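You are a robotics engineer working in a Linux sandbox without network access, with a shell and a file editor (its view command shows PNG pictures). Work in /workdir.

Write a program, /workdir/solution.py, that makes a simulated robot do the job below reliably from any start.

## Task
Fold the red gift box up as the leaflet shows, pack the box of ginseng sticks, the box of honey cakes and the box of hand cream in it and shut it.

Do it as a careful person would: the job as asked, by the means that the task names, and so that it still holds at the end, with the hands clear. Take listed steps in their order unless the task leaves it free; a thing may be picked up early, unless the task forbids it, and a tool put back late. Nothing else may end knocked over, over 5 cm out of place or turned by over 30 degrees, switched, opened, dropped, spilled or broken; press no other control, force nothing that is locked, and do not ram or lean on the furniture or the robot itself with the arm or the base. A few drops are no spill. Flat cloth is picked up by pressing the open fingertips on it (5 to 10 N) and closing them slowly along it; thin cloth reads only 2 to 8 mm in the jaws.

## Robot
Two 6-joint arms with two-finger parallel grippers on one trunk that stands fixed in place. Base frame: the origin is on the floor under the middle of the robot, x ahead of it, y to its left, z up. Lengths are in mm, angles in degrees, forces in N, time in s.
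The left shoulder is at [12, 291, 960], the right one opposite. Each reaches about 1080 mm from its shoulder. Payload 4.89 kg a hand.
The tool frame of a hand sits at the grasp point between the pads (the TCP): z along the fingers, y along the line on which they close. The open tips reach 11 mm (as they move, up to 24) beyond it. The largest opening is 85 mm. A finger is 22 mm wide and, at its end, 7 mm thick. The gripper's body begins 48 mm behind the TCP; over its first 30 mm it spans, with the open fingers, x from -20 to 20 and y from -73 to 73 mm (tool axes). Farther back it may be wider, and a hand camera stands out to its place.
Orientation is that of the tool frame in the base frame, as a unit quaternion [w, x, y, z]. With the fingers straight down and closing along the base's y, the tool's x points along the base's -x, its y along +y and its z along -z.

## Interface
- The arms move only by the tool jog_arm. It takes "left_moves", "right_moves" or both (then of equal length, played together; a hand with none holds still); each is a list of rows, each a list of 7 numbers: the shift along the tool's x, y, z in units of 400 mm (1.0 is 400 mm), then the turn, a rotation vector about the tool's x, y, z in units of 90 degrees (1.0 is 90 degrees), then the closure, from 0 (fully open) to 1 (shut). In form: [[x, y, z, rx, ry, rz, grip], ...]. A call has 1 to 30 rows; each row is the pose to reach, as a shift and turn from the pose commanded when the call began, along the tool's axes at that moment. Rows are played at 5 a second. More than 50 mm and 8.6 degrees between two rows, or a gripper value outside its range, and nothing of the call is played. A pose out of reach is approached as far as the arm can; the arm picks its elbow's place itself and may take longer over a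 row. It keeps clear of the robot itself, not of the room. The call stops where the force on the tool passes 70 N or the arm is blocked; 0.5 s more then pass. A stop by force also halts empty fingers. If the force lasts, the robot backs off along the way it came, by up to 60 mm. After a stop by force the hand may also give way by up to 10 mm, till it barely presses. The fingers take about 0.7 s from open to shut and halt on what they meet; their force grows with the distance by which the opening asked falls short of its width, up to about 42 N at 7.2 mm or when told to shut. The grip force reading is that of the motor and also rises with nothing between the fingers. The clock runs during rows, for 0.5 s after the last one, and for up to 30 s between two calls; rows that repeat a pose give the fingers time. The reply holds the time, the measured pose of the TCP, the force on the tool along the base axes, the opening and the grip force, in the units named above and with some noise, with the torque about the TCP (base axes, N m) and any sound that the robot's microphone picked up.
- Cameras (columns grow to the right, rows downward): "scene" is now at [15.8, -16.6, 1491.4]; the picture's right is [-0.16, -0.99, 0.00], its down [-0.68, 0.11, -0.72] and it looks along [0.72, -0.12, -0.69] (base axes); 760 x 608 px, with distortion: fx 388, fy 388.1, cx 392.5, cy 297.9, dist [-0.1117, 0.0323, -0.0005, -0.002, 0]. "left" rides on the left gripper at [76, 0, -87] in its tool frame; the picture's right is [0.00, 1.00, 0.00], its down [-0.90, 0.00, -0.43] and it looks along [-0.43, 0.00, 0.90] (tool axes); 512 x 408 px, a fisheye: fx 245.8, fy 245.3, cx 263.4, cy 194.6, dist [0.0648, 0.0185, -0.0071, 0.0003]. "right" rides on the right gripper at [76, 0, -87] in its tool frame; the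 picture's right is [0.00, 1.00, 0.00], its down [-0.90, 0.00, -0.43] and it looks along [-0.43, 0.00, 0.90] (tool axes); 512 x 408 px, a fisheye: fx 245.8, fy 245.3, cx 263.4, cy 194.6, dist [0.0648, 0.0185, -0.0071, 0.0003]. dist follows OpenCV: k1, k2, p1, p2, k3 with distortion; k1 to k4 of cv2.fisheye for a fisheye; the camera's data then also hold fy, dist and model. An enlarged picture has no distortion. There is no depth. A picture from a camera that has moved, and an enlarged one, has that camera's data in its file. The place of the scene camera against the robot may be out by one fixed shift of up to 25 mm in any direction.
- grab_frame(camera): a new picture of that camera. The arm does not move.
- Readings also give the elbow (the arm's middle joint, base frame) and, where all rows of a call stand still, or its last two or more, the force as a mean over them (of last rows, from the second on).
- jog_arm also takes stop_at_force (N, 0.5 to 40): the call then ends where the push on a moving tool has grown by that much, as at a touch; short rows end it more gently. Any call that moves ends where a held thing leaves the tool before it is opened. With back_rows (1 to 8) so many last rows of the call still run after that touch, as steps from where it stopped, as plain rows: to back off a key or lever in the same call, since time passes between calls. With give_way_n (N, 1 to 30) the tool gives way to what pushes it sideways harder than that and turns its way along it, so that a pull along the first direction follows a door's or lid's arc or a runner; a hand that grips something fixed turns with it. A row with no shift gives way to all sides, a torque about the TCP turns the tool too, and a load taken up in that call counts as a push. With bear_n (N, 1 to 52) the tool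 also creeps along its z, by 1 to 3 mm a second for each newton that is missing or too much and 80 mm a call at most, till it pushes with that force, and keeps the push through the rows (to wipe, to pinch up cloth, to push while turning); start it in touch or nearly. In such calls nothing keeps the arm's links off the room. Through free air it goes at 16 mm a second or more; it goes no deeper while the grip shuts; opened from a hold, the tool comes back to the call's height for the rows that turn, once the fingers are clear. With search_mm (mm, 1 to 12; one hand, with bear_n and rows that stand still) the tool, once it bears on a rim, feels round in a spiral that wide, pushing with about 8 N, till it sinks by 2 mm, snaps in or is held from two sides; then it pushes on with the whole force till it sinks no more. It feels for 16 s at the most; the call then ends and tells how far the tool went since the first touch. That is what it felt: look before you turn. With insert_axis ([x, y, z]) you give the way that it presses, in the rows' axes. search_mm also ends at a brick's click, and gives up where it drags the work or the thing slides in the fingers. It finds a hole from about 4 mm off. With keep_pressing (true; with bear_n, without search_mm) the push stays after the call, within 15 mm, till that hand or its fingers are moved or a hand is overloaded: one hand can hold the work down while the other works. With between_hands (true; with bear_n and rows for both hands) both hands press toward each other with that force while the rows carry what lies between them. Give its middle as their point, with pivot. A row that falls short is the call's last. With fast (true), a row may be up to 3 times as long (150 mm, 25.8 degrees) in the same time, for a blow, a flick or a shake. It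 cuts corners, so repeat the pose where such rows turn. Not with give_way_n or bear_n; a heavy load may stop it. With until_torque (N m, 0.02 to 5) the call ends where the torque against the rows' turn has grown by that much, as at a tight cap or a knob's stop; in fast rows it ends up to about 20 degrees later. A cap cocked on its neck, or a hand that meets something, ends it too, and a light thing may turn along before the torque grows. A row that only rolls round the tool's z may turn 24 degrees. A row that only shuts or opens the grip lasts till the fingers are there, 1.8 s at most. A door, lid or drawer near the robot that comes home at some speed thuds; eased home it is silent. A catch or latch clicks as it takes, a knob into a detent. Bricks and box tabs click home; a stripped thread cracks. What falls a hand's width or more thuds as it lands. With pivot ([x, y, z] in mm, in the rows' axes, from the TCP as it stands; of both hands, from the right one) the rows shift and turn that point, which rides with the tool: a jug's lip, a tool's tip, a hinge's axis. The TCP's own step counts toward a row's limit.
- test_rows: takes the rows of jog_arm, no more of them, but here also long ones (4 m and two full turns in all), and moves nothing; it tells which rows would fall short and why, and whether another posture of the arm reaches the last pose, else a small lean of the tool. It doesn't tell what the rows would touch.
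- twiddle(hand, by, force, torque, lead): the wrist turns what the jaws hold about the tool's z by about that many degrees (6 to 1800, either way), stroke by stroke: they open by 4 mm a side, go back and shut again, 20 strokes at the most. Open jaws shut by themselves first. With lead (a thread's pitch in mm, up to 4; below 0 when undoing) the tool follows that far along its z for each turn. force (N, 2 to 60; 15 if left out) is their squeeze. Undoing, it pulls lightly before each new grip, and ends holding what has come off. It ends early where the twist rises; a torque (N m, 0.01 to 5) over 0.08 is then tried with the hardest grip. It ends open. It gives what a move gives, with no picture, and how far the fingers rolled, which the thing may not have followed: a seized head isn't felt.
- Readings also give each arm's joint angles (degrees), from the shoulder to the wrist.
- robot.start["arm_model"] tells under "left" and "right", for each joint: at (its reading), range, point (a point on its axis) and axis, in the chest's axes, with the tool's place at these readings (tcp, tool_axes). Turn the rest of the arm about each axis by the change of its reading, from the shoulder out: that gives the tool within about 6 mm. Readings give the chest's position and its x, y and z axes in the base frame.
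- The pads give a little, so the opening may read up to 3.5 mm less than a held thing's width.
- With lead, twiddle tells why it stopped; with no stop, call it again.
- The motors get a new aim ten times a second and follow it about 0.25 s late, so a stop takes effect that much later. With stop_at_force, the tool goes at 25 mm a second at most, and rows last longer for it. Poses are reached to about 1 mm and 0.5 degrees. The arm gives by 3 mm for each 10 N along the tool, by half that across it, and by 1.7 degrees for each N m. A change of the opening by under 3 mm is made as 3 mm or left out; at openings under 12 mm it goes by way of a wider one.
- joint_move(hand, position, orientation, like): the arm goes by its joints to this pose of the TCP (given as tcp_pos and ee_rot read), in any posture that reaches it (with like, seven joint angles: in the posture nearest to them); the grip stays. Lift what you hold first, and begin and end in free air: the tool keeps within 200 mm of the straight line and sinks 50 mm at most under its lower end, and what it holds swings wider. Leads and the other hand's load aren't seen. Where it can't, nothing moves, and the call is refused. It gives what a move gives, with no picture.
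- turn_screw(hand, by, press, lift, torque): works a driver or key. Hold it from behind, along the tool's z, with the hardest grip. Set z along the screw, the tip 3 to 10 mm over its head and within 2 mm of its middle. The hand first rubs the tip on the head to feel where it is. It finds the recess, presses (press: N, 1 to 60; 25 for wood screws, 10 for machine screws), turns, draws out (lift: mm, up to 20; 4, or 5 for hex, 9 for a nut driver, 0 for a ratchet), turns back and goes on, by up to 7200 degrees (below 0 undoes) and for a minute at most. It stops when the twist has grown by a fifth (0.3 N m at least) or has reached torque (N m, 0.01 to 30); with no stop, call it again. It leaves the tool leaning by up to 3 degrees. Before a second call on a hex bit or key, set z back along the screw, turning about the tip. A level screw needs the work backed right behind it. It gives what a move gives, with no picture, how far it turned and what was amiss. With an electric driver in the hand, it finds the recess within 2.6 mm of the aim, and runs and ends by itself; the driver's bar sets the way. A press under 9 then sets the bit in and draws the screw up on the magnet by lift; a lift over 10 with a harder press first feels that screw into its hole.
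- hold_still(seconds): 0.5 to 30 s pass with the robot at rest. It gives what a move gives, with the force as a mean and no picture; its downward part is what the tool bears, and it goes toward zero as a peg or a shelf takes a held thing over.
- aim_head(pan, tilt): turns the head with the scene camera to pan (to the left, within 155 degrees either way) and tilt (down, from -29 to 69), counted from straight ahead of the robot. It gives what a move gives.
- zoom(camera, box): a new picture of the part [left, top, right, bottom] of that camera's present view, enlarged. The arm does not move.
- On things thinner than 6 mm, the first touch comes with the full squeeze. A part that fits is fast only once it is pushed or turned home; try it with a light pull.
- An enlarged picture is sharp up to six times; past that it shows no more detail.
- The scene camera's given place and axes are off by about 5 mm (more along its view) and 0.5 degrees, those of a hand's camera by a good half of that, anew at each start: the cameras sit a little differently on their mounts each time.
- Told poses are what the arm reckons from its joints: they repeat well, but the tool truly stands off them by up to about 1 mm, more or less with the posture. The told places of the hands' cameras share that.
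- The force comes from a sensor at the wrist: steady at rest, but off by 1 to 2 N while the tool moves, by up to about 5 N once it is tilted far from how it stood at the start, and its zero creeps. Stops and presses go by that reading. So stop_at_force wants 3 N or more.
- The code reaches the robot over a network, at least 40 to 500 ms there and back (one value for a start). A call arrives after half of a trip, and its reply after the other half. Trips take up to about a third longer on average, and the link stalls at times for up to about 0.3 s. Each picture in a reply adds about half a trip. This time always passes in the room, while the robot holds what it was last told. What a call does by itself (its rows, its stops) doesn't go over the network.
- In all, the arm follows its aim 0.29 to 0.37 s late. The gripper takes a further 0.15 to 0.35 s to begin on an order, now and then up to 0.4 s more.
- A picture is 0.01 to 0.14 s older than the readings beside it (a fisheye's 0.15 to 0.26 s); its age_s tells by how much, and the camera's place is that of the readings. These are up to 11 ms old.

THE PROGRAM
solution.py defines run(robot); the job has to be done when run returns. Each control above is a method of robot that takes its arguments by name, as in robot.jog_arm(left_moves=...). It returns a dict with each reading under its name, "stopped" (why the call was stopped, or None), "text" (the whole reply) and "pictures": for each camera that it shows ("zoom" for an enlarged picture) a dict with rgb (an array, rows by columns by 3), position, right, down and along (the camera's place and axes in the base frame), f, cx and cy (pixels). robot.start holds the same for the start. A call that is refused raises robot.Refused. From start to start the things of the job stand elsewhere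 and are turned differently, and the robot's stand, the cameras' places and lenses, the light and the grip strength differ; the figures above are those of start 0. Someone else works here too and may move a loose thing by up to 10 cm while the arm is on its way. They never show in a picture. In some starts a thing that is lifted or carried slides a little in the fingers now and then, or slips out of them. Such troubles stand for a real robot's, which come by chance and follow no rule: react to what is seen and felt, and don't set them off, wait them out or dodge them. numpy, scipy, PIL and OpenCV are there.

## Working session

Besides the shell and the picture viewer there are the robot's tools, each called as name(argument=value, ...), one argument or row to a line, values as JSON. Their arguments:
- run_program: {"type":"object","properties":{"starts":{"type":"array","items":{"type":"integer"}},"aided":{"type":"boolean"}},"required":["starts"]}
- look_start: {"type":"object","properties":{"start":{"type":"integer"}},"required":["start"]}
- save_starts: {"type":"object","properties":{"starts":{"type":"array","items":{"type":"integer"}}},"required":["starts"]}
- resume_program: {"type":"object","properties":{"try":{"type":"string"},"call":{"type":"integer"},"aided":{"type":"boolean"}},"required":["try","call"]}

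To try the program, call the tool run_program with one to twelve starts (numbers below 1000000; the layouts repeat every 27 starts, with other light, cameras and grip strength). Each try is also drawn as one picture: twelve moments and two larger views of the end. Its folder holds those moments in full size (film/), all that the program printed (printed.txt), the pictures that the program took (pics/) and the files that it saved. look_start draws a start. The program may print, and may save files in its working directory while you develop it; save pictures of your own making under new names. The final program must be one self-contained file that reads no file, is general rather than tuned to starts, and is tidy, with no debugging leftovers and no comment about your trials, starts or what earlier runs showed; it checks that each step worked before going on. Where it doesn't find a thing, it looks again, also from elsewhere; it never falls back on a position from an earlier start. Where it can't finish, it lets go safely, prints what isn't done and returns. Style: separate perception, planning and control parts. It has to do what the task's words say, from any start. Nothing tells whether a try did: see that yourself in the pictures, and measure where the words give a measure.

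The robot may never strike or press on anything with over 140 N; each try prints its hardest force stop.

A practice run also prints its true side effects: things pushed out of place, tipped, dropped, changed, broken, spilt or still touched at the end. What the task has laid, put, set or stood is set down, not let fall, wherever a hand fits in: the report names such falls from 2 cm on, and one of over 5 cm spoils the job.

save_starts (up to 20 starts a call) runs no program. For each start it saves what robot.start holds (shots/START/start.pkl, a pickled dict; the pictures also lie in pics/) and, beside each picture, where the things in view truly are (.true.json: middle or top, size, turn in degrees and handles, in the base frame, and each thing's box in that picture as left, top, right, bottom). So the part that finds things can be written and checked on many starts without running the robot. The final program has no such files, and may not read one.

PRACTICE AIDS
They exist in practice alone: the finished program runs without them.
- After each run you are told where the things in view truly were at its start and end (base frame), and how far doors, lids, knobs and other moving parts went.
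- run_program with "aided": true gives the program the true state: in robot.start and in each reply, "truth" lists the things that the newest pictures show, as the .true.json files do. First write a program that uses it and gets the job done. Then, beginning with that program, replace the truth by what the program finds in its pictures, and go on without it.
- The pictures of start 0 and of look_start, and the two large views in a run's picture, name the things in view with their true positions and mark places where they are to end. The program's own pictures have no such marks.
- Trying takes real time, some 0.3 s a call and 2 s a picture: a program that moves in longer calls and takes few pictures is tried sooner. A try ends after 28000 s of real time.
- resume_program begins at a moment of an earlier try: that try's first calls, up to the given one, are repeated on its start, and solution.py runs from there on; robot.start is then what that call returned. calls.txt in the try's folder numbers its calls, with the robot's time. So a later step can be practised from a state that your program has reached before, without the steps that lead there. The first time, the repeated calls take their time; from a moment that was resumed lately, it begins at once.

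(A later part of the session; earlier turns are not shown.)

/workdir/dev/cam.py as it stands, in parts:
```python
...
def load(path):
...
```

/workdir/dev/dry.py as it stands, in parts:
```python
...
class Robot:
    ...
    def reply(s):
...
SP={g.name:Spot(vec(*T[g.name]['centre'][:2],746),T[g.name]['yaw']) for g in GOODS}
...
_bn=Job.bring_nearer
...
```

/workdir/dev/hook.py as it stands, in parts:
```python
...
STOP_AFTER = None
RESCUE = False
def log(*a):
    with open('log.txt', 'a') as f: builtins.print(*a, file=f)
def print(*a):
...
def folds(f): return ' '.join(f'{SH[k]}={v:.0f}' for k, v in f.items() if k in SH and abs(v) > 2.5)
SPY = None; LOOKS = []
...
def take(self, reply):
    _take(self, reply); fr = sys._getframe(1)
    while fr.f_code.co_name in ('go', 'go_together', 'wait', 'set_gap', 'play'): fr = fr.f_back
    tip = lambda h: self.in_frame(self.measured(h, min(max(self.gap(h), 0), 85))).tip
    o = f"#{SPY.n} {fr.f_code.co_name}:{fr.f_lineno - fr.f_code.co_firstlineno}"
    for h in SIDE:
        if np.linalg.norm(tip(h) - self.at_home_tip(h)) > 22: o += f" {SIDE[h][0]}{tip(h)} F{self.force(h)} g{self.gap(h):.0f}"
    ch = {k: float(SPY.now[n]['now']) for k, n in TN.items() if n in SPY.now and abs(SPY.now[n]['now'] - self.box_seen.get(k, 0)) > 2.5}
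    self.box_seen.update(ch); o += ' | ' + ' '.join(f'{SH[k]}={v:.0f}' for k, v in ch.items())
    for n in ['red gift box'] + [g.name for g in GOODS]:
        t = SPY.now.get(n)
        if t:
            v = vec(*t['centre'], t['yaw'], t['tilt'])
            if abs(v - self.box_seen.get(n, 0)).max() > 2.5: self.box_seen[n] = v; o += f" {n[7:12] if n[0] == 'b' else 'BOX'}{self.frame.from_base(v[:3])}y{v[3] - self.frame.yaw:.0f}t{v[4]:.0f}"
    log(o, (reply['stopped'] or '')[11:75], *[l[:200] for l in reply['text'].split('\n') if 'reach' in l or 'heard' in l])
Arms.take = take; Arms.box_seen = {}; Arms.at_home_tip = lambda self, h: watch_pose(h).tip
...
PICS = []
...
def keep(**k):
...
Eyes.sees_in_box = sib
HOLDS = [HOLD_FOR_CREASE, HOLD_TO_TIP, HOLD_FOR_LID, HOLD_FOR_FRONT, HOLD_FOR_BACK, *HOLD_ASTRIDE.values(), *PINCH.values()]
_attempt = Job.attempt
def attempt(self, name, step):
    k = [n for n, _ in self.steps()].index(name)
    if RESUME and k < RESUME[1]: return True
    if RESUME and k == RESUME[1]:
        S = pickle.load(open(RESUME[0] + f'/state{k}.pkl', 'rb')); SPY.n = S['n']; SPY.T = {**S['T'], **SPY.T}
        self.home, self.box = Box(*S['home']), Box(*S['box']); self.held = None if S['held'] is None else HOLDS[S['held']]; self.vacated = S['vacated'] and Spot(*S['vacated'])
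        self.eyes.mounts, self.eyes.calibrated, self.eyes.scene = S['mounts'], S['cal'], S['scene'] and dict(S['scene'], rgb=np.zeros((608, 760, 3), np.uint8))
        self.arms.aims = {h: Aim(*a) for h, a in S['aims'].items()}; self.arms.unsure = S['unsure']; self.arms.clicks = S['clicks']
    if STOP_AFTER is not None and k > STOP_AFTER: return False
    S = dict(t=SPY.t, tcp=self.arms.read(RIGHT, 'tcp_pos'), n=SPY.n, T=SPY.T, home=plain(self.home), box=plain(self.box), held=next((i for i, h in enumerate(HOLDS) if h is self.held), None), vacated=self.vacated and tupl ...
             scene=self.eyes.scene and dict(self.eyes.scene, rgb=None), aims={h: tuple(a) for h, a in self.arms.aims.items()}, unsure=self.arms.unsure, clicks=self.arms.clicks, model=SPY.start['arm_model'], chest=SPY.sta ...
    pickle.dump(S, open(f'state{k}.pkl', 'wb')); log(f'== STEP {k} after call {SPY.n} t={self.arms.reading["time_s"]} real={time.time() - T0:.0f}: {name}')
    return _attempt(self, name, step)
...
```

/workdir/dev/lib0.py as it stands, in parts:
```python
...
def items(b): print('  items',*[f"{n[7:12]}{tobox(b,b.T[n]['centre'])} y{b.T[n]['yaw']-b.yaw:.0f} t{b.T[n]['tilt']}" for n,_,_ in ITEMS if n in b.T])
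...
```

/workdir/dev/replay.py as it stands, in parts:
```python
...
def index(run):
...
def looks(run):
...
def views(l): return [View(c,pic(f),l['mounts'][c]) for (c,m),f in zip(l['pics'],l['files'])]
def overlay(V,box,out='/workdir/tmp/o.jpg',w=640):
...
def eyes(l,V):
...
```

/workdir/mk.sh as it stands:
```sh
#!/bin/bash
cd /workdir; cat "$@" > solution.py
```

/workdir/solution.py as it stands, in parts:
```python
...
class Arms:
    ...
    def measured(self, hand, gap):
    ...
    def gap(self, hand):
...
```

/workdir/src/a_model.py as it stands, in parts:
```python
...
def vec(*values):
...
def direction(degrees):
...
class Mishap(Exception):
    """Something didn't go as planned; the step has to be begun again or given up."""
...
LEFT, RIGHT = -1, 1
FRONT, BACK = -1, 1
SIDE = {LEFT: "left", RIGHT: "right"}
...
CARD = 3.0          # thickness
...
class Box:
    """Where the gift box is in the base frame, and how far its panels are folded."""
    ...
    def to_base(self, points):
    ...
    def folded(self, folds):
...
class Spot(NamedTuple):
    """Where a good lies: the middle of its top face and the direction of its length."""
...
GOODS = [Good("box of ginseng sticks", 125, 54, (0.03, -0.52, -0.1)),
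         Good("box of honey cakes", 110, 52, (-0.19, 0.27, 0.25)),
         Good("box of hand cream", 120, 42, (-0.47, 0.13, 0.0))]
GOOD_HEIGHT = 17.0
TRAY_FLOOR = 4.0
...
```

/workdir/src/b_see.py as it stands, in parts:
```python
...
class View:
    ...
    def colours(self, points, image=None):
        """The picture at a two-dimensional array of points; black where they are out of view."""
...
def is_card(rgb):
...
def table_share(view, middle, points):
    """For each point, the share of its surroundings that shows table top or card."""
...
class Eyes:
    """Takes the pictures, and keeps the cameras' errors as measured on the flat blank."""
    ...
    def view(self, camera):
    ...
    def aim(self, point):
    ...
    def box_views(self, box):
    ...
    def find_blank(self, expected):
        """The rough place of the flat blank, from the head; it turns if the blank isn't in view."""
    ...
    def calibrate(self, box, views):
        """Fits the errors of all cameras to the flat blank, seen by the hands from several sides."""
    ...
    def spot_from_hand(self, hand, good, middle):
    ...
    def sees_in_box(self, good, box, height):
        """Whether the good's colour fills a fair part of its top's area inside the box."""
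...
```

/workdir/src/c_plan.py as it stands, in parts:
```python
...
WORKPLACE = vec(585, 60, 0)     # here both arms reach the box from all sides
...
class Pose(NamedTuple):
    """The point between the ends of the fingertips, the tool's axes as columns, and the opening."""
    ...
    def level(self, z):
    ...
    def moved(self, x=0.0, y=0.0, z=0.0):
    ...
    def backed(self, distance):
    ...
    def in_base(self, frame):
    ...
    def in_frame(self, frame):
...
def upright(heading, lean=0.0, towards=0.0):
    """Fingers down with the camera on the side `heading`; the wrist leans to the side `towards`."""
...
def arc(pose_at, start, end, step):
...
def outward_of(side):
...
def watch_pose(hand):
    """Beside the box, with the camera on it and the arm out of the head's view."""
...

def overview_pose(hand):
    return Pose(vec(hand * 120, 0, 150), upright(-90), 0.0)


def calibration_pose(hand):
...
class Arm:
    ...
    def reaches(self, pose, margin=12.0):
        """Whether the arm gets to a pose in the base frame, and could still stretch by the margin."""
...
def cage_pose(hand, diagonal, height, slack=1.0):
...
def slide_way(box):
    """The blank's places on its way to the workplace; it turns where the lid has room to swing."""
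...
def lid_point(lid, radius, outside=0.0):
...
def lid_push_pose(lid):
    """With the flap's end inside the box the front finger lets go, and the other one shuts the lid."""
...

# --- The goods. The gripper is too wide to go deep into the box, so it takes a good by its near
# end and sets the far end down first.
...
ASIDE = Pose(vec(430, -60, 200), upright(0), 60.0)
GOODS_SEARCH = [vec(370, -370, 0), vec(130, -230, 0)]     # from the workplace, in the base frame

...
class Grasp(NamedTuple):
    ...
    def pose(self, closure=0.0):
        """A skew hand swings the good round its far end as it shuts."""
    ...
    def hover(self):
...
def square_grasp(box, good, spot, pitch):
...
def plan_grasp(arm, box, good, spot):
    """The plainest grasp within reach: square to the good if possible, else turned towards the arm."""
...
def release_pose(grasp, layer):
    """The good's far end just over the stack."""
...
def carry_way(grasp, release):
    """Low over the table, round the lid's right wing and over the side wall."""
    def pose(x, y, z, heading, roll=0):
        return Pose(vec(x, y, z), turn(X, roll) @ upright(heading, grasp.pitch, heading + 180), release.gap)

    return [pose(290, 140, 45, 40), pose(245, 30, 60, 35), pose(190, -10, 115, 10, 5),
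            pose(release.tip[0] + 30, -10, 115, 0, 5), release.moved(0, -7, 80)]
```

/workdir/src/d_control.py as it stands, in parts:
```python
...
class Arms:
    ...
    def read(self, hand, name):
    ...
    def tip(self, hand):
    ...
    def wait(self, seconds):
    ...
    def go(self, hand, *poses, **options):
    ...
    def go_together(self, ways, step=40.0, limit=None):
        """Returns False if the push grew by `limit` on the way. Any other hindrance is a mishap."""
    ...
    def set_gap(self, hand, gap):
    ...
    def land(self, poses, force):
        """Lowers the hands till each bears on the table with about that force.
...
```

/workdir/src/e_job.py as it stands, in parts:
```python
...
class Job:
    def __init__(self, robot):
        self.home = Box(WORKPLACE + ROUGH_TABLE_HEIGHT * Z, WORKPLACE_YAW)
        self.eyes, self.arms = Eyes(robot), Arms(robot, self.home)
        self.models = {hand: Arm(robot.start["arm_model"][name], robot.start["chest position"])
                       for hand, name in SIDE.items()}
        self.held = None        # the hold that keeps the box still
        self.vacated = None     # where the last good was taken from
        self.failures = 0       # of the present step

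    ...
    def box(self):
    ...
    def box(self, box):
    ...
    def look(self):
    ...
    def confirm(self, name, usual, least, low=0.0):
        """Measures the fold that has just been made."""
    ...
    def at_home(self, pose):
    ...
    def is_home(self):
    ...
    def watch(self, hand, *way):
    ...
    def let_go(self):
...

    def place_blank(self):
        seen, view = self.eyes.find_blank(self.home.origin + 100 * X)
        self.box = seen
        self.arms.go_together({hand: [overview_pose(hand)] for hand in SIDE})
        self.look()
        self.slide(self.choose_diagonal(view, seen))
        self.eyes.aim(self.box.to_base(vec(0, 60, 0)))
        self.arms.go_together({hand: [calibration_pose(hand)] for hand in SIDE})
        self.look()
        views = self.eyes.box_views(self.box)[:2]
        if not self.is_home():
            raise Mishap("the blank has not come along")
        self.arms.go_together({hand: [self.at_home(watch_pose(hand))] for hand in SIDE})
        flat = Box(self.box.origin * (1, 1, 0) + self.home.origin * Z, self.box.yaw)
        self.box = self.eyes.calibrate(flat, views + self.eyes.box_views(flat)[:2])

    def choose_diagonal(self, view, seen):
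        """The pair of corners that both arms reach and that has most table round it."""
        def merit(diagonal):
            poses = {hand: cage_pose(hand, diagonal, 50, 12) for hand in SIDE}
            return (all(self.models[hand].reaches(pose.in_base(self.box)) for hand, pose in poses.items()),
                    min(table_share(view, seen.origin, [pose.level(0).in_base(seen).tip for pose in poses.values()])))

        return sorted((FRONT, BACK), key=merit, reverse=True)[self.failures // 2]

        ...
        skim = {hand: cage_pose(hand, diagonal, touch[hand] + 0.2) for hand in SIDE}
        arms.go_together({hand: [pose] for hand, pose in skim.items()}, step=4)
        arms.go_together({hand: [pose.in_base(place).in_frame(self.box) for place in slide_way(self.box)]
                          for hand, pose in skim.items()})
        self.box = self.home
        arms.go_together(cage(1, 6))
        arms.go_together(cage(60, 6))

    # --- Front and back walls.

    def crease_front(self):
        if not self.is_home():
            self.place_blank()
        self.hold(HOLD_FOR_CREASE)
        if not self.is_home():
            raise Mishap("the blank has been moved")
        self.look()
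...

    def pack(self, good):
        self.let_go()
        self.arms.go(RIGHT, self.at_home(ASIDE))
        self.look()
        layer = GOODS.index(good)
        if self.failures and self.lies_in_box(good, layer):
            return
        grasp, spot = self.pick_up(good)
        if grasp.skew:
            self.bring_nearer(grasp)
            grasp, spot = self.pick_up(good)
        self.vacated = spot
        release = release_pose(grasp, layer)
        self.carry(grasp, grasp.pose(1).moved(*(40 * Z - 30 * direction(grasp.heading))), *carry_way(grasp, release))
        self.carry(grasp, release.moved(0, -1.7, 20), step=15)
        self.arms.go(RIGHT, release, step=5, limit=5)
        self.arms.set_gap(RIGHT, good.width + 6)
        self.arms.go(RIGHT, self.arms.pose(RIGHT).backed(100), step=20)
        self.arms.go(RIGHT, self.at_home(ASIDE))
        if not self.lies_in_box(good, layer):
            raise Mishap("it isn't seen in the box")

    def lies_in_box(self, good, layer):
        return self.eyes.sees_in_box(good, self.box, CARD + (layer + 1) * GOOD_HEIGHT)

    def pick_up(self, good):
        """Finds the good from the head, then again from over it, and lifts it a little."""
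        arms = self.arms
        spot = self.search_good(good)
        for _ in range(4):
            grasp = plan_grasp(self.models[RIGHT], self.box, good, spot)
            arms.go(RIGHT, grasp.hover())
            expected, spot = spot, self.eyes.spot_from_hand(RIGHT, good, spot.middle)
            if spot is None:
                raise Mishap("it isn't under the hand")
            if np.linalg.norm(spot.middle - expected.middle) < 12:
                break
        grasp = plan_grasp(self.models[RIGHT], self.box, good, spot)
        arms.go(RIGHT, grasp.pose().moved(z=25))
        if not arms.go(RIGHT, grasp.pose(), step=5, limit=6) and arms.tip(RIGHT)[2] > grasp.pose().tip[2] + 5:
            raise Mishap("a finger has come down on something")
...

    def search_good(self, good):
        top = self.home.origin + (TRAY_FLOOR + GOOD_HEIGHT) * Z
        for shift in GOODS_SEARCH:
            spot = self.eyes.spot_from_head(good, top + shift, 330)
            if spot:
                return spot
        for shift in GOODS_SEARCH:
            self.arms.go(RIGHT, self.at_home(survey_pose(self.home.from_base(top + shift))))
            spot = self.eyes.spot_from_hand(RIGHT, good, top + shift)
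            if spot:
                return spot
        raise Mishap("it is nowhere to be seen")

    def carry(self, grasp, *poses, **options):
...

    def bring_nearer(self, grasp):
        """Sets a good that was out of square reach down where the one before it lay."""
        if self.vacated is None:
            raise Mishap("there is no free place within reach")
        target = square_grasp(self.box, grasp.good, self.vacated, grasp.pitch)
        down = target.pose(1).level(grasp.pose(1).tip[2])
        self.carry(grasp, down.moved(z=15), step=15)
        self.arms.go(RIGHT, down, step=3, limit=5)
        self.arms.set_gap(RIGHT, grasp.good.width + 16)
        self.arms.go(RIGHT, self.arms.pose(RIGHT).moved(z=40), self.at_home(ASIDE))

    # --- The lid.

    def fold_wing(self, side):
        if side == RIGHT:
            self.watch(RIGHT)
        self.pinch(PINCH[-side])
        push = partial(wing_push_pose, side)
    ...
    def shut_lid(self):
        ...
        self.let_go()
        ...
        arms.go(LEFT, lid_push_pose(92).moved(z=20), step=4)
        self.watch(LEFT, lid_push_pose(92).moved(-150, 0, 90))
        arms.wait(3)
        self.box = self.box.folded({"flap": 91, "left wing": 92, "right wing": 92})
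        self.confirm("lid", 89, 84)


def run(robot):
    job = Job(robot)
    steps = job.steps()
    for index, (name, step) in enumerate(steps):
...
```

```bash
cd /workdir && cat > tmp/l1.py <<'E'
exec(open('/workdir/dev/replay.py').read())
for run in ('039_start11','039_start0'):
    L=[l for l in looks(run) if l['kind']=='track']
    l=[l for l in L if 'lid' in l['doubts']][0]
    V=views(l); b=Box(*l['found']); print(run,l['n'],{k:round(v,1) for k,v in b.folds.items()}); print({k:round(v,1) for k,v in l['truth'][2].items()})
overlay(V,b)
E
python3 tmp/l1.py
```

```text
039_start11 413 {'floor': 0.0, 'front': np.float64(88.1), 'back': np.float64(91.8), 'lid': np.float64(84.1), 'flap': np.float64(91.0), 'left front ear': np.float64(84.2), 'left back ear': np.float64(83.6), 'left wing': np.float64(92.0), 'left outer': np.float64(87.5), 'left strip': np.float64(90.0), 'left inner': np.float64(90.0), 'right front ear': np.float64(87.4), 'right back ear': np.float64(82.8), 'right wing': np.float64(92.0), 'right outer': np.float64(89.0), 'right strip': np.float64(90.0), 'right inner': np.float64(90.0)}
{'floor': 0.0, 'front': 89.3, 'back': 91.0, 'lid': 89.4, 'flap': 90.3, 'left front ear': 89.5, 'left back ear': 89.5, 'left wing': 94.9, 'left outer': 89.7, 'left strip': 93.3, 'left inner': 86.1, 'right front ear': 89.5, 'right back ear': 89.5, 'right wing': 94.3, 'right outer': 89.6, 'right strip': 90.2, 'right inner': 89.3}
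039_start0 406 {'floor': 0.0, 'front': np.float64(88.1), 'back': np.float64(91.9), 'lid': np.float64(83.2), 'flap': np.float64(90.3), 'left front ear': np.float64(81.1), 'left back ear': np.float64(87.8), 'left wing': np.float64(92.0), 'left outer': np.float64(88.6), 'left strip': np.float64(90.0), 'left inner': np.float64(90.0), 'right front ear': np.float64(87.4), 'right back ear': np.float64(87.3), 'right wing': np.float64(92.0), 'right outer': np.float64(88.9), 'right strip': np.float64(90.0), 'right inner': np.float64(90.0)}
{'floor': 0.0, 'front': 89.3, 'back': 91.0, 'lid': 88.5, 'flap': 91.1, 'left front ear': 89.5, 'left back ear': 89.5, 'left wing': 95.6, 'left outer': 89.7, 'left strip': 92.5, 'left inner': 86.9, 'right front ear': 89.5, 'right back ear': 89.5, 'right wing': 95.2, 'right outer': 89.6, 'right strip': 91.6, 'right inner': 87.9}
```

View /workdir/tmp/o.jpg

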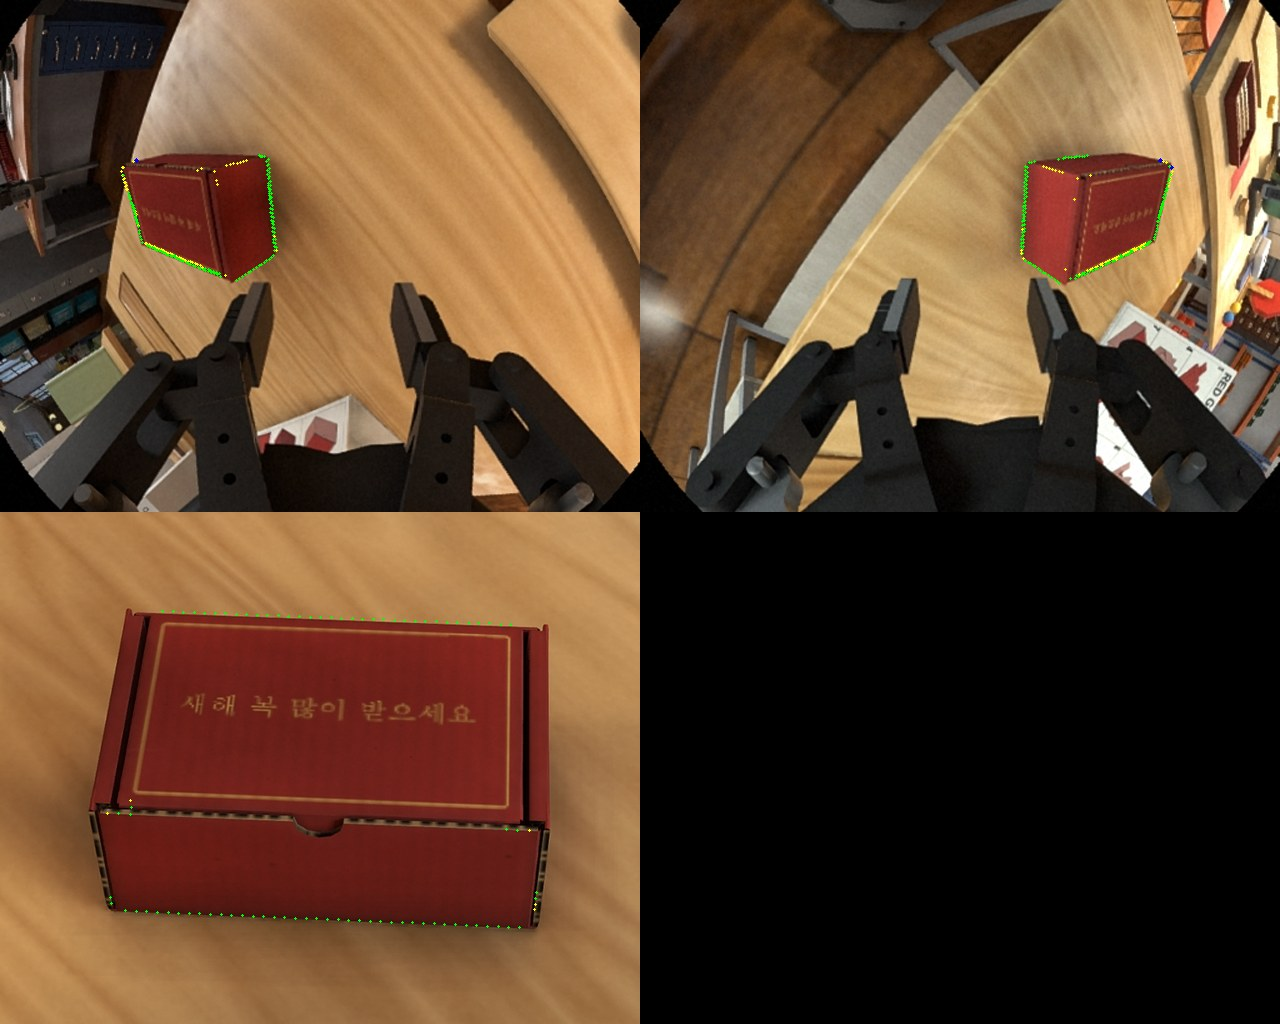

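```bash
cd /workdir && cat dev/dry.py && cat dev/chk.py && cat > tmp/g.py <<'E'
import json,glob,numpy as np
for d in sorted(glob.glob('/workdir/shots/*'),key=lambda s:int(s.split('/')[-1]))[:27]:
    T=json.load(open(glob.glob(d+'/pics/*scene.true.json')[0])); T=T if isinstance(T,list) else T.get('things',T)
    o=d.split('/')[-1]
    for t in T:
        if 'tray' in t['name'] or 'ginseng' in t['name'] or 'cream' in t['name']:
            c=t.get('centre') or t.get('top'); o+=f" {t['name'][-6:]}({60-c[1]:.0f},{c[0]-585:.0f}) y{(t['yaw']+90+75)%180-75:.0f}"+(f" {t.get('size')}" if 'tray' in t['name'] and d.endswith('/0') else '')
    print(o)
E
python3 tmp/g.py
```

```text
import sys,pickle,json,glob
sys.path.insert(0,'dev')
exec(''.join(open(f).read() for f in sorted(glob.glob('src/*.py'))))
import chk,kin
np.set_printoptions(precision=0,suppress=True,linewidth=220)
N=int(sys.argv[1]); VERB=sys.argv[2:] 
st=pickle.load(open(f'shots/{N}/start.pkl','rb')); T={t['name']:t for t in json.load(open(f'shots/{N}/pics/000_scene.true.json'))['things']}
K={h:kin.Kin(st['arm_model'][h]) for h in('left','right')}
SH={'front':'F','back':'B','lid':'L','flap':'T'}
for s in SIDE.values(): SH.update({f'{s} front ear':s[0]+'fe',f'{s} back ear':s[0]+'be',f'{s} wing':s[0]+'w',f'{s} outer':s[0]+'o',f'{s} strip':s[0]+'t',f'{s} inner':s[0]+'i'})
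def foot(p,a,q,b):
    t=np.linalg.lstsq(np.stack([a,-b],1),q-p,rcond=None)[0]; return p+a*t[0]
def arm(h,q):
    p,R,P,A=K[h].fk(q); W2=foot(P[4],A[4],P[5],A[5]); W1=foot(P[3],A[3],P[4],A[4]); S=foot(P[0],A[0],P[1],A[1])
    n=A[3]*np.sign(A[3]@(W1-S)); Fe=W1-n*127; E=P[2]+n*((Fe-P[2])@n); u=(W2-W1)/100
    seg=[(p-R[:,2]*150,W2-R[:,2]*20,42),(W1-u*20,W2,42),(Fe-n*20,W1,42),(E,Fe,42),(E,E-n*0+n*130,60)]
    return np.array([(*(a+(b-a)*t),r) for a,b,r in seg for t in np.linspace(0,1,8)])
class Robot:
    start=st; n=0; t=0
    def __init__(s):
        s.q={h:K[h].at.copy() for h in K}; s.p={h:(np.array(st[h+'_tcp_pos']),Rotation.from_quat(np.roll(st[h+'_ee_rot'],-1)).as_matrix(),85.) for h in K}
    def reply(s):
        r=dict(stopped=None,text='heard: click')
        for h,(p,R,g) in s.p.items():
            r[h+'_tcp_pos']=p; r[h+'_ee_rot']=np.roll(Rotation.from_matrix(R).as_quat(),1); low=(p+R[:,2]*tip_reach(g))[2]-11*abs(R[2,0])-(g/2+7)*abs(R[2,1])-725-(3 if job.held and SIDE[job.held.hand]==h else 0)
            r[h+'_contact_force']=vec(0,0,3.4*max(0,-low)); r[h+'_finger_gap']=g+7 if g in(46,44,34) or abs(g-round(g))<1e-6 and round(g) in(46,44,34) and h=='right' else 9.6 if g<1 else g
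        return r
    def hold_still(s,seconds): s.t+=seconds; return s.reply()
    def jog_arm(s,stop_at_force=None,**m):
        s.n+=1; fr=sys._getframe(1)
        while fr.f_code.co_name in('go','go_together','wait','set_gap','play'): fr=fr.f_back
        tag=f'{fr.f_code.co_name}:{fr.f_lineno-fr.f_code.co_firstlineno}'; p0=dict(s.p); n=len(next(iter(m.values()))); assert n<=30; s.t+=n*.2+.5
        best={}; pair=999; err=0; box=job.box; A={SH[k]:v for k,v in box.folds.items() if k in SH}
        for i in range(n):
            for k,rows in m.items():
                h=k[:-6]; r=np.array(rows[i]); p,R,_=p0[h]; p1=p+R@r[:3]*400; R1=R@Rotation.from_rotvec(r[3:6]*90,degrees=True).as_matrix()
                assert np.linalg.norm(p1-s.p[h][0])<50 and np.degrees(Rotation.from_matrix(s.p[h][1].T@R1).magnitude())<8.6 and 0<=r[6]<=1
                s.p[h]=(p1,R1,85*(1-r[6])); s.q[h],e=K[h].ik(p1,R1,s.q[h],40); err=max(err,e)
                if VERB and (tag.split(':')[0] in VERB or VERB==['all']):
                    for d,part,pn in chk.clear(box.from_base(p1),box.axes.T@R1,s.p[h][2],A,skip=('table',))[:6]:
                        if pn!='table' and d<best.get(pn,(12,))[0]: best[pn]=(d,part,i)
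            if i%2==0 or i==n-1:
                F=[np.vstack([arm(h,s.q[h]),np.pad(np.vstack(list(chk.gripper(s.p[h][2]).values()))[::5]@s.p[h][1].T+s.p[h][0],((0,0),(0,1)))]) for h in K]
                pair=min(pair,(np.linalg.norm(F[0][:,None,:3]-F[1][:,:3],axis=2)-F[0][:,None,3]-F[1][:,3]).min())
        if err>1 or pair<25 or best: print(' ',s.n,tag,list(m),f'rows{n}',f'IKERR{err:.0f} {s.q}' if err>1 else '',f'pair{pair:.0f}' if pair<25 else '',*[f'{pn}-{v[1]}:{v[0]:.0f}@{v[2]}' for pn,v in best.items()])
        return s.reply()
Eyes.find_blank=lambda s,e:(Box(vec(*T['red gift box']['centre'][:2],725),T['red gift box']['yaw']),View('scene',st['pictures']['scene'],np.zeros(6)))
Eyes.aim=lambda s,p:None; Eyes.track=lambda s,b,d:b; Eyes.box_views=lambda s,b:[]; Eyes.calibrate=lambda s,b,v:b; Eyes.sees_in_box=lambda *a:True
SP={g.name:Spot(vec(*T[g.name]['centre'][:2],746),T[g.name]['yaw']) for g in GOODS}
Eyes.spot_from_head=lambda s,g,m,r:SP[g.name]; Eyes.spot_from_hand=lambda s,h,g,m:SP[g.name]
_bn=Job.bring_nearer
def bn(s,g): print('  fetch',g[3:]); _bn(s,g); SP[g.good.name]=s.vacated
Job.bring_nearer=bn
def boe(s,hand,pose_at,force,out):
    s.go(hand,pose_at(0,-8).moved(z=100)); s.land({hand:pose_at(0,-8)},3.5); s.go(hand,pose_at(0,force/1.6)); return force/1.6
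Arms.bear_on_edge=boe
robot=Robot(); job=Job(robot)
import os
only=os.environ.get('ONLY')
for k,(name,step) in enumerate(job.steps()):
    if only and str(k) not in only.split(','): continue
    if not only: print(k,name,robot.n,f'{robot.t:.0f}s')
    assert job.attempt(name,step)
import numpy as np, cv2
from scipy.spatial.transform import Rotation as Rot
def _seg(a,b,xs,r=6,n=7):
    P=[];a=np.array(a,float);b=np.array(b,float)
    for t in np.linspace(0,1,n):
        for x in xs:
            for k in range(4): P.append((x,*(a+(b-a)*t+r*np.array([np.cos(k*np.pi/2),np.sin(k*np.pi/2)]))))
    return P
def gripper(gap):
    dy=37-(85.4-gap)/2; dz=np.sqrt(57.5**2-dy**2); fi=np.array([13.2+dy,60.9+dz]); fo=fi+(18,-6.5); tip=fi[1]+44.5
    th=np.radians(45.8*(1-gap/85)); cj=np.array([30.6+31.5*np.cos(th)+6.1*np.sin(th),54.9+31.5*np.sin(th)-6.1*np.cos(th)])
    G={}
    G['pad']=[(x,gap/2+y,tip-z) for x in(-11,0,11) for y in(0,7) for z in np.linspace(0,37,9)]
    G['fol']=[(x,gap/2+y,tip-z) for x in(-7,7) for y,z in((10,7),(13,11),(14,20),(18,30),(24,40))]+_seg(fi,fo,(-13.5,13.5),5,3)
    G['link']=_seg(fo,cj,(-13.5,13.5))+_seg((13.2,60.9),fi,(-19.5,19.5),5)+_seg((30.6,54.9),cj,(-13,13))
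    G={k:np.vstack([np.array(v),np.array(v)*(1,-1,1)]) for k,v in G.items()}
    A=np.linspace(0,2*np.pi,24,endpoint=False)
    G['body']=np.array([(r*np.cos(a),r*np.sin(a),z) for z,r in((55,37),(40,38),(20,38),(0,38),(-20,40),(-45,40),(-70,44),(-100,44),(-130,44),(-155,44)) for a in A]+[(x,y,z) for x in(-22,0,22) for y in(-22,0,22) for z in(75,)]+[(x,y,65) for x in(-30,30) for y in(-25,0,25)])
    G['cam']=np.array([(76+x,y,138.4-87+z) for x in(-20,0,20) for y in(-15,0,15) for z in(-30,-12,6)]+[(x,0,20) for x in(45,55)])
    return {k:v-(0,0,138.4) for k,v in G.items()}
def _T(ax,p,deg):
    R=Rot.from_rotvec(np.array(ax,float)*deg,degrees=True).as_matrix(); M=np.eye(4); M[:3,:3]=R; M[:3,3]=np.array(p)-R@p; return M
def panels(A):
    g=lambda k:A.get(k,0); P={}
    rect=lambda x0,x1,y0,y1:[(x0,y0),(x1,y0),(x1,y1),(x0,y1)]
    F=_T((-1,0,0),(0,-59,1.5),g('F')); B=_T((1,0,0),(0,59,1.5),g('B')); L=B@_T((1,0,0),(0,134,1.5),g('L'))
    P['base']=(np.eye(4),rect(-98,98,-59,59)); P['F']=(F,rect(-96,96,-134.5,-59)); P['B']=(B,rect(-96,96,59,134)); P['L']=(L,rect(-87,87,134,249))
    P['T']=(L@_T((1,0,0),(0,248.4,1.5),g('T')),[(-81,249),(81,249),(81,303),(76,312),(66,317),(-66,317),(-76,312),(-81,303)])
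    for n,s in(('l',-1),('r',1)):
        ear=[(95,62),(146,62.5),(149,66),(149,117),(125,130.5),(95,132)]; ax=(0,-s,0); m=lambda Q,t=1:[(s*x,t*y) for x,y in Q]
        P[n+'be']=(B@_T(ax,(s*95,0,1.5),g(n+'be')),m(ear)); P[n+'fe']=(F@_T(ax,(s*95,0,1.5),g(n+'fe')),m(ear,-1))
        P[n+'w']=(L@_T(ax,(s*87,0,1.5),g(n+'w')),m([(87,138),(98,139),(120,149),(140,168),(152,187),(152,219),(87,243)]))
        O=_T(ax,(s*98.3,0,1.5),g(n+'o')); S=O@_T(ax,(s*173.3,0,1.5),g(n+'t')); I=S@_T(ax,(s*180.1,0,1.5),g(n+'i'))
        P[n+'o']=(O,m(rect(98.3,174,-60.5,60.5))); P[n+'t']=(S,m(rect(173.3,180.1,-57,57))); P[n+'i']=(I,m([(180.1,-57),(255,-53),(255,53),(180.1,57)]))
    return P
def pdist(pts,M,poly):
    q=(pts-M[:3,3])@M[:3,:3]; a=np.array(poly,float); e=np.roll(a,-1,0)-a
    d=q[:,None,:2]-a; t=np.clip((d*e).sum(2)/(e*e).sum(1),0,1); de=np.linalg.norm(d-t[...,None]*e,axis=2).min(1)
    cr=e[:,0]*d[...,1]-e[:,1]*d[...,0]; inside=(cr>=0).all(1)|(cr<=0).all(1); de[inside]=0
    return np.hypot(de,np.maximum(abs(q[:,2]-1.5)-1.5,0))
def clear(p,R,gap,A,skip=()):
    """TCP pose in box frame -> sorted list of (distance, part, panel)"""
    out=[]; P=panels(A)
    for k,v in gripper(gap).items():
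        w=v@R.T+p; out.append((round(float(w[:,2].min()),1),k,'table'))
        for n,(M,poly) in P.items():
            if (k,n) in skip or n in skip: continue
            out.append((round(float(pdist(w,M,poly).min()),1),k,n))
    return sorted(o for o in out if o[1:] not in skip)
def pair(p,R,g,p2,R2,g2):
    from scipy.spatial import cKDTree
    a=np.vstack(list(gripper(g).values()))@R.T+p; b=np.vstack(list(gripper(g2).values()))@R2.T+p2
    return round(float(cKDTree(a).query(b)[0].min()),1)
0 sticks(466,346) y50  cream(325,465) y50
1 sticks(488,346) y50  cream(347,464) y50
2 sticks(513,369) y54  cream(364,477) y54
3 sticks(498,318) y39  cream(381,460) y39
4 sticks(532,347) y47  cream(396,472) y47
5 sticks(474,381) y61  cream(312,469) y61
6 sticks(483,359) y61  cream(322,447) y61
7 sticks(502,366) y45  cream(371,496) y45
8 sticks(490,376) y46  cream(358,505) y46
9 sticks(458,354) y35  cream(354,506) y35
10 sticks(498,377) y64  cream(332,456) y64
11 sticks(484,376) y49  cream(346,498) y49
12 sticks(452,362) y53  cream(306,473) y53
13 sticks(541,394) y64  cream(375,474) y64
14 sticks(472,386) y56  cream(320,489) y56
15 sticks(477,346) y32  cream(378,501) y32
16 sticks(458,366) y42  cream(335,503) y42
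17 sticks(456,365) y38  cream(343,510) y38
18 sticks(505,410) y57  cream(350,510) y57
19 sticks(512,377) y47  cream(377,502) y47
20 sticks(488,324) y34  cream(384,476) y34
21 sticks(485,366) y43  cream(360,502) y43
22 sticks(527,406) y63  cream(364,490) y63
23 sticks(511,359) y56  cream(359,463) y56
24 sticks(470,375) y55  cream(319,480) y55
25 sticks(460,374) y51  cream(318,490) y51
26 sticks(514,348) y47  cream(379,474) y47
```

```bash
cd /workdir && grep -n "honey" runs/039_start11/log.txt | cut -c1-200 | head -12; python3 - <<'E'
import re
p='/workdir/src/e_job.py'; s=open(p).read()
old=s[s.index("    def place_blank(self):"):s.index("    def choose_diagonal")]
new='''    def place_blank(self):
        self.box, view = self.eyes.find_blank(self.home.origin + 100 * X)
        diagonal = self.choose_diagonal(view)
        for _ in range(5):
            if self.slide(diagonal):
                break
        self.eyes.aim(self.box.to_base(vec(0, 60, 0)))
        self.arms.go_together({hand: [calibration_pose(hand)] for hand in SIDE})
        self.look()
        views = self.eyes.box_views(self.box)[:2]
        if not self.is_home():
            raise Mishap("the blank has not come along")
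        self.arms.go_together({hand: [self.at_home(watch_pose(hand))] for hand in SIDE})
        flat = Box(self.box.origin * (1, 1, 0) + self.home.origin * Z, self.box.yaw)
        self.box = self.eyes.calibrate(flat, views + self.eyes.box_views(flat)[:2])

'''
s=s.replace(old,new)
old=s[s.index("    def choose_diagonal"):s.index("    # --- Front and back walls.")]
new='''    def choose_diagonal(self, view):
        """The pair of corners that both arms reach and that has most table round it."""
        def merit(diagonal):
            poses = {hand: cage_pose(hand, diagonal, 50, 12) for hand in SIDE}
            return (all(self.models[hand].reaches(pose.in_base(self.box)) for hand, pose in poses.items()),
                    min(table_share(view, seen.origin, [pose.level(0).in_base(seen).tip for pose in poses.values()])))

        seen = self.box
        self.arms.go_together({hand: [overview_pose(hand)] for hand in SIDE})
        self.look()
        return sorted((FRONT, BACK), key=merit, reverse=True)[self.failures // 2]

    def slide(self, diagonal):
        """The fingers skim the table; pressed on it, they would chatter.
        Returns False if one of them has ridden up on the card."""
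        arms = self.arms

        def cage(height, slack):
            return {hand: [cage_pose(hand, diagonal, height, slack)] for hand in SIDE}

        for _ in range(3):
            arms.go_together(cage(45, 12))
            before = self.box
            self.look()
            if np.linalg.norm(self.box.origin - before.origin) < 6:
                break
        touch = arms.land({hand: way[0] for hand, way in cage(0, 12).items()}, 2.5)[0]
        table = self.box.origin[2] + np.mean([arms.tip(hand)[2] for hand in SIDE])
        self.home = replace(self.home, origin=WORKPLACE + table * Z)
        skim = {hand: cage_pose(hand, diagonal, touch[hand] + 0.1) for hand in SIDE}
        arms.go_together({hand: [pose] for hand, pose in skim.items()}, step=4)
        way, caged = slide_way(self.box), True
        while way and caged:
            leg, way = way[:12], way[12:]
            arms.go_together({hand: [pose.in_base(place).in_frame(self.box) for place in leg] for hand, pose in skim.items()})
            self.box = leg[-1]
            caged = all(arms.tip(hand)[2] < touch[hand] + 2 for hand in SIDE)
        arms.go_together({hand: [cage_pose(hand, diagonal, touch[hand] + 4, 4)] for hand in SIDE})
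        arms.go_together(cage(60, 6))
        return caged

'''
s=s.replace(old,new)
old=s[s.index("    def pack(self, good):"):s.index("    def search_good")]
new='''    def pack(self, good):
        self.let_go()
        self.arms.go(RIGHT, self.at_home(ASIDE))
        self.look()
        layer = GOODS.index(good)
        if self.failures and self.lies_in_box(good, layer):
            return
        grasp, spot = self.pick_up(good, self.search_good(good))
        if grasp.skew:
            self.put_down(grasp, self.vacated)
            grasp, spot = self.pick_up(good, self.vacated)
        self.vacated = spot
        release = release_pose(grasp, layer)
        self.carry(grasp, grasp.pose(1).moved(*(40 * Z - 30 * direction(grasp.heading))), *carry_way(grasp, release))
        self.look()
        self.carry(grasp, release.moved(0, -7, 80), release.moved(0, -1.7, 20), step=15)
        self.arms.go(RIGHT, release, step=5, limit=5)
        self.arms.set_gap(RIGHT, good.width + 6)
        self.arms.go(RIGHT, self.arms.pose(RIGHT).backed(100), step=20)
        self.arms.go(RIGHT, self.at_home(ASIDE))
        if not self.lies_in_box(good, layer):
            raise Mishap("it isn't seen in the box")

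    def lies_in_box(self, good, layer):
        return self.eyes.sees_in_box(good, self.box, CARD + (layer + 1) * GOOD_HEIGHT)

    def pick_up(self, good, spot):
        arms = self.arms
        grasp, spot = self.close_in(good, spot)
        if not arms.go(RIGHT, grasp.pose(), step=5, limit=6) and arms.tip(RIGHT)[2] > grasp.pose().tip[2] + 5:
            raise Mishap("a finger has come down on something")
        arms.go(RIGHT, *arc(grasp.pose, 0, 1, 0.12 if grasp.skew else 1), *[grasp.pose(1)] * 3)
        self.carry(grasp, grasp.pose(1).moved(z=15), step=8)
        return grasp, spot

    def close_in(self, good, spot):
        """Brings the open fingers just over the good, and looks at it again on the way and from there."""
        near = False
        for _ in range(8):
            grasp = plan_grasp(self.models[RIGHT], self.box, good, spot)
            self.arms.go(RIGHT, grasp.pose().moved(z=25) if near else grasp.hover())
            seen = self.eyes.spot_from_hand(RIGHT, good, spot.middle)
            if seen is None and not near:
                raise Mishap("it isn't under the hand")
            offset = np.linalg.norm(seen.middle - spot.middle) if seen else np.inf
            if near and offset < 6:
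                return grasp, spot
            near, spot = offset < 12, seen or spot
        raise Mishap("it doesn't stay in its place")

'''
s=s.replace(old,new)
old=s[s.index("    def bring_nearer"):s.index("    # --- The lid.")]
new='''    def put_down(self, grasp, spot):
        """Sets the good down at a free spot, to take it anew."""
        down = square_grasp(self.box, grasp.good, spot, grasp.pitch).pose(1).level(grasp.pose(1).tip[2])
        self.carry(grasp, down.moved(z=15), step=15)
        self.arms.go(RIGHT, down.moved(z=-TRAY_FLOOR), step=3, limit=4)
        self.arms.set_gap(RIGHT, grasp.good.width + 16)
        self.arms.go(RIGHT, self.arms.pose(RIGHT).moved(z=40))

'''
s=s.replace(old,new)
s=s.replace('''        self.vacated = None     # where the last good was taken from
''','''        self.vacated = Spot(self.home.to_base(BESIDE_TRAY.middle), self.home.yaw + BESIDE_TRAY.heading)
''')
s=s.replace('''        self.watch(LEFT, lid_push_pose(92).moved(-150, 0, 90))
        arms.wait(3)
        self.box = self.box.folded({"flap": 91, "left wing": 92, "right wing": 92})
        self.confirm("lid", 89, 84)
''','''        self.watch(LEFT, lid_push_pose(92).moved(-150, 0, 90))
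        self.box = self.box.folded({"flap": 91, "left wing": 92, "right wing": 92})
        self.confirm("lid", 89, 75)
        arms.go_together({hand: [low_watch_pose(hand)] for hand in SIDE})
        shut = all(self.eyes.sees_past(hand, self.box.to_base(over_far_corner(hand))) for hand in SIDE)
        arms.go_together({hand: [self.at_home(watch_pose(hand))] for hand in SIDE})
        if not shut:
            raise Mishap("it stands ajar")
''')
open(p,'w').write(s)
p='/workdir/src/c_plan.py'; s=open(p).read()
s=s.replace('''def overview_pose(hand):''','''def low_watch_pose(hand):
    """The camera looks along the top of the box."""
    return Pose(vec(hand * 200, 0, 60), upright(-90, 55, outward_of(hand)), 50.0)


def overview_pose(hand):''')
s=s.replace('''# --- The goods. The gripper''','''def over_far_corner(hand):
    """Points that a shut lid leaves free."""
    return np.array([lid_point(90, radius, 8.5) - hand * 82 * X for radius in range(94, 112, 2)])


# --- The goods. The gripper''')
s=s.replace('''GOODS_SEARCH = [''','''BESIDE_TRAY = Spot(vec(330, 180, GOOD_HEIGHT), 50.0)
GOODS_SEARCH = [''')
s=s.replace('''pose(release.tip[0] + 30, -10, 115, 0, 5), release.moved(0, -7, 80)]''','''pose(release.tip[0] + 30, -10, 115, 0, 5)]''')
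open(p,'w').write(s)
p='/workdir/src/b_see.py'; s=open(p).read()
s+='''
    def sees_past(self, hand, points):
        """Whether the hand's camera finds no card at most of the points."""
        return is_card(self.view(SIDE[hand]).colours(points[None])).mean() < 0.5
'''
open(p,'w').write(s)
p='/workdir/dev/dry.py'; s=open(p).read()
s=s.replace('''_bn=Job.bring_nearer
def bn(s,g): print('  fetch',g[3:]); _bn(s,g); SP[g.good.name]=s.vacated
Job.bring_nearer=bn''','''_bn=Job.put_down
def bn(s,g,sp): print('  fetch',g[3:]); _bn(s,g,sp); SP[g.good.name]=sp
Job.put_down=bn; Eyes.sees_past=lambda *a:True''')
open(p,'w').write(s)
E
time python3 dev/dry.py 11
```

```text
2:#2 place_blank:3 l[-119.6    0.5  150.4] F[ 0.2 -0.2  0.6] g0 r[119.8   0.9 149.8] F[-0.1 -0.1  0.4] g0 |  BOX[-28.1  -1.7   1. ]y0t0 ginse[ 273.1 -235.8   12. ]y-21t0 honey[ 306.8 -150.1   12. ]y-2
225:== STEP 15 after call 263 t=541.3 real=1133: pack the box of honey cakes
228:  GOOD#268 honey scene r330 [1026.8 -362.5  745.9] 138 ERR[ 8.5 -2.5] y-0.6
229:  GOOD#269 honey scene r160 [1026.5 -362.9  745.9] 138 ERR[ 8.5 -3. ] y-0.6
231:  GOOD#271 honey right r200 [1021.7 -356.1  745.9] 138 ERR[ 0.5 -1. ] y-0.7
232:#272 pick_up:13 r[394.  406.7  34. ] F[0.3 0.6 0.8] g75 |  honey[469.4 414.   12.1]y48t0 
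233:#273 pick_up:14 r[394.3 406.2  19.1] F[ 1.2 -0.4  1.5] g75 |  honey[477.3 409.9  12.1]y48t0 row 6 (right hand): the force on the tool changed by as much as 
234:!! Could not pack the box of honey cakes: a finger has come down on something
241:  INBOX box of honey cakes False
242:  GOOD#283 honey scene r330 [1001.8 -420.9  745.9] 138 ERR[ 8.2 -2. ] y-0.6
243:  GOOD#284 honey scene r160 [1002.1 -421.4  745.9] 138 ERR[ 8.7 -2.2] y-0.5
245:  GOOD#286 honey right r200 [ 997.9 -415.3  745.9] 138 ERR[ 1.5 -0.4] y-0.6
0 slide the blank to the workplace 0 0s
1 crease the front wall 19 37s
  28 crease_front:9 ['right_moves'] rows16  pair14
  29 watch:1 ['right_moves'] rows27  pair16
2 raise the lid end 29 58s
3 fold up the front wall 44 90s
4 fold up the back wall 54 125s
5 turn in the right front ear 64 160s
6 turn in the right back ear 67 179s
7 turn in the left front ear 70 198s
8 turn in the left back ear 79 226s
9 set the front and back walls upright 82 245s
10 raise the left outer wall 87 258s
11 lock the left inner wall 96 275s
12 raise the right outer wall 106 299s
13 lock the right inner wall 121 323s
14 pack the box of ginseng sticks 131 347s
15 pack the box of honey cakes 151 378s
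16 pack the box of hand cream 168 402s
  fetch (40, np.float64(4.7727272727272725), np.float64(1.3636363636363635))
17 turn in the right wing 194 441s
18 turn in the left wing 204 475s
19 crease the flap 216 511s
20 shut the lid 222 534s
real	0m17.206s
user	0m15.988s
sys	0m0.188s
```

```bash
cd /workdir && python3 - <<'E'
p='/workdir/src/e_job.py'; s=open(p).read()
s=s.replace("shut = all(self.eyes.sees_past","shut = any(self.eyes.sees_past")
open(p,'w').write(s)
p='/workdir/src/c_plan.py'; s=open(p).read()
s=s.replace("lid_point(90, radius, 8.5)","lid_point(90, radius, 7.5)")
open(p,'w').write(s)
p='/workdir/dev/hook.py'; s=open(p).read()
s=s.replace("RESCUE = False\n","RESCUE = False\nSKIP = ()\n")
s=s.replace("    if STOP_AFTER is not None","    if k in SKIP: return True\n    if STOP_AFTER is not None")
s=s.replace("""    log(o, (reply['stopped']""","""    if fr.f_code.co_name in ('carry', 'pack', 'put_down'):
        m = self.measured(RIGHT, 0)
        for g in GOODS:
            t = SPY.now.get(g.name)
            if t and np.linalg.norm(t['centre'] - m.tcp) < 75 and self.gap(RIGHT) < g.width + 3: o += f" INHAND{(t['centre'] - m.tcp) @ m.axes} grip{float(self.read(RIGHT, 'gripper_force')):.0f}"
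    log(o, (reply['stopped']""")
s=s.replace("HOLDS = [","""_sp = Eyes.sees_past
def sp(self, hand, points):
    r = _sp(self, hand, points); keep(kind='past', points=points, found=r, mounts=dict(self.mounts), pics=PICS[-1:]); log(f'  PAST {hand} {r}'); return r
Eyes.sees_past = sp
HOLDS = [""")
open(p,'w').write(s)
E
cat > dev/short.py <<'E'
SKIP = (*range(1, 14), *range(17, 21))
E
./mk.sh src/*.py dev/hook.py dev/short.py; python3 -c "import ast;ast.parse(open('/workdir/solution.py').read())"
```

```text
(no output)
```

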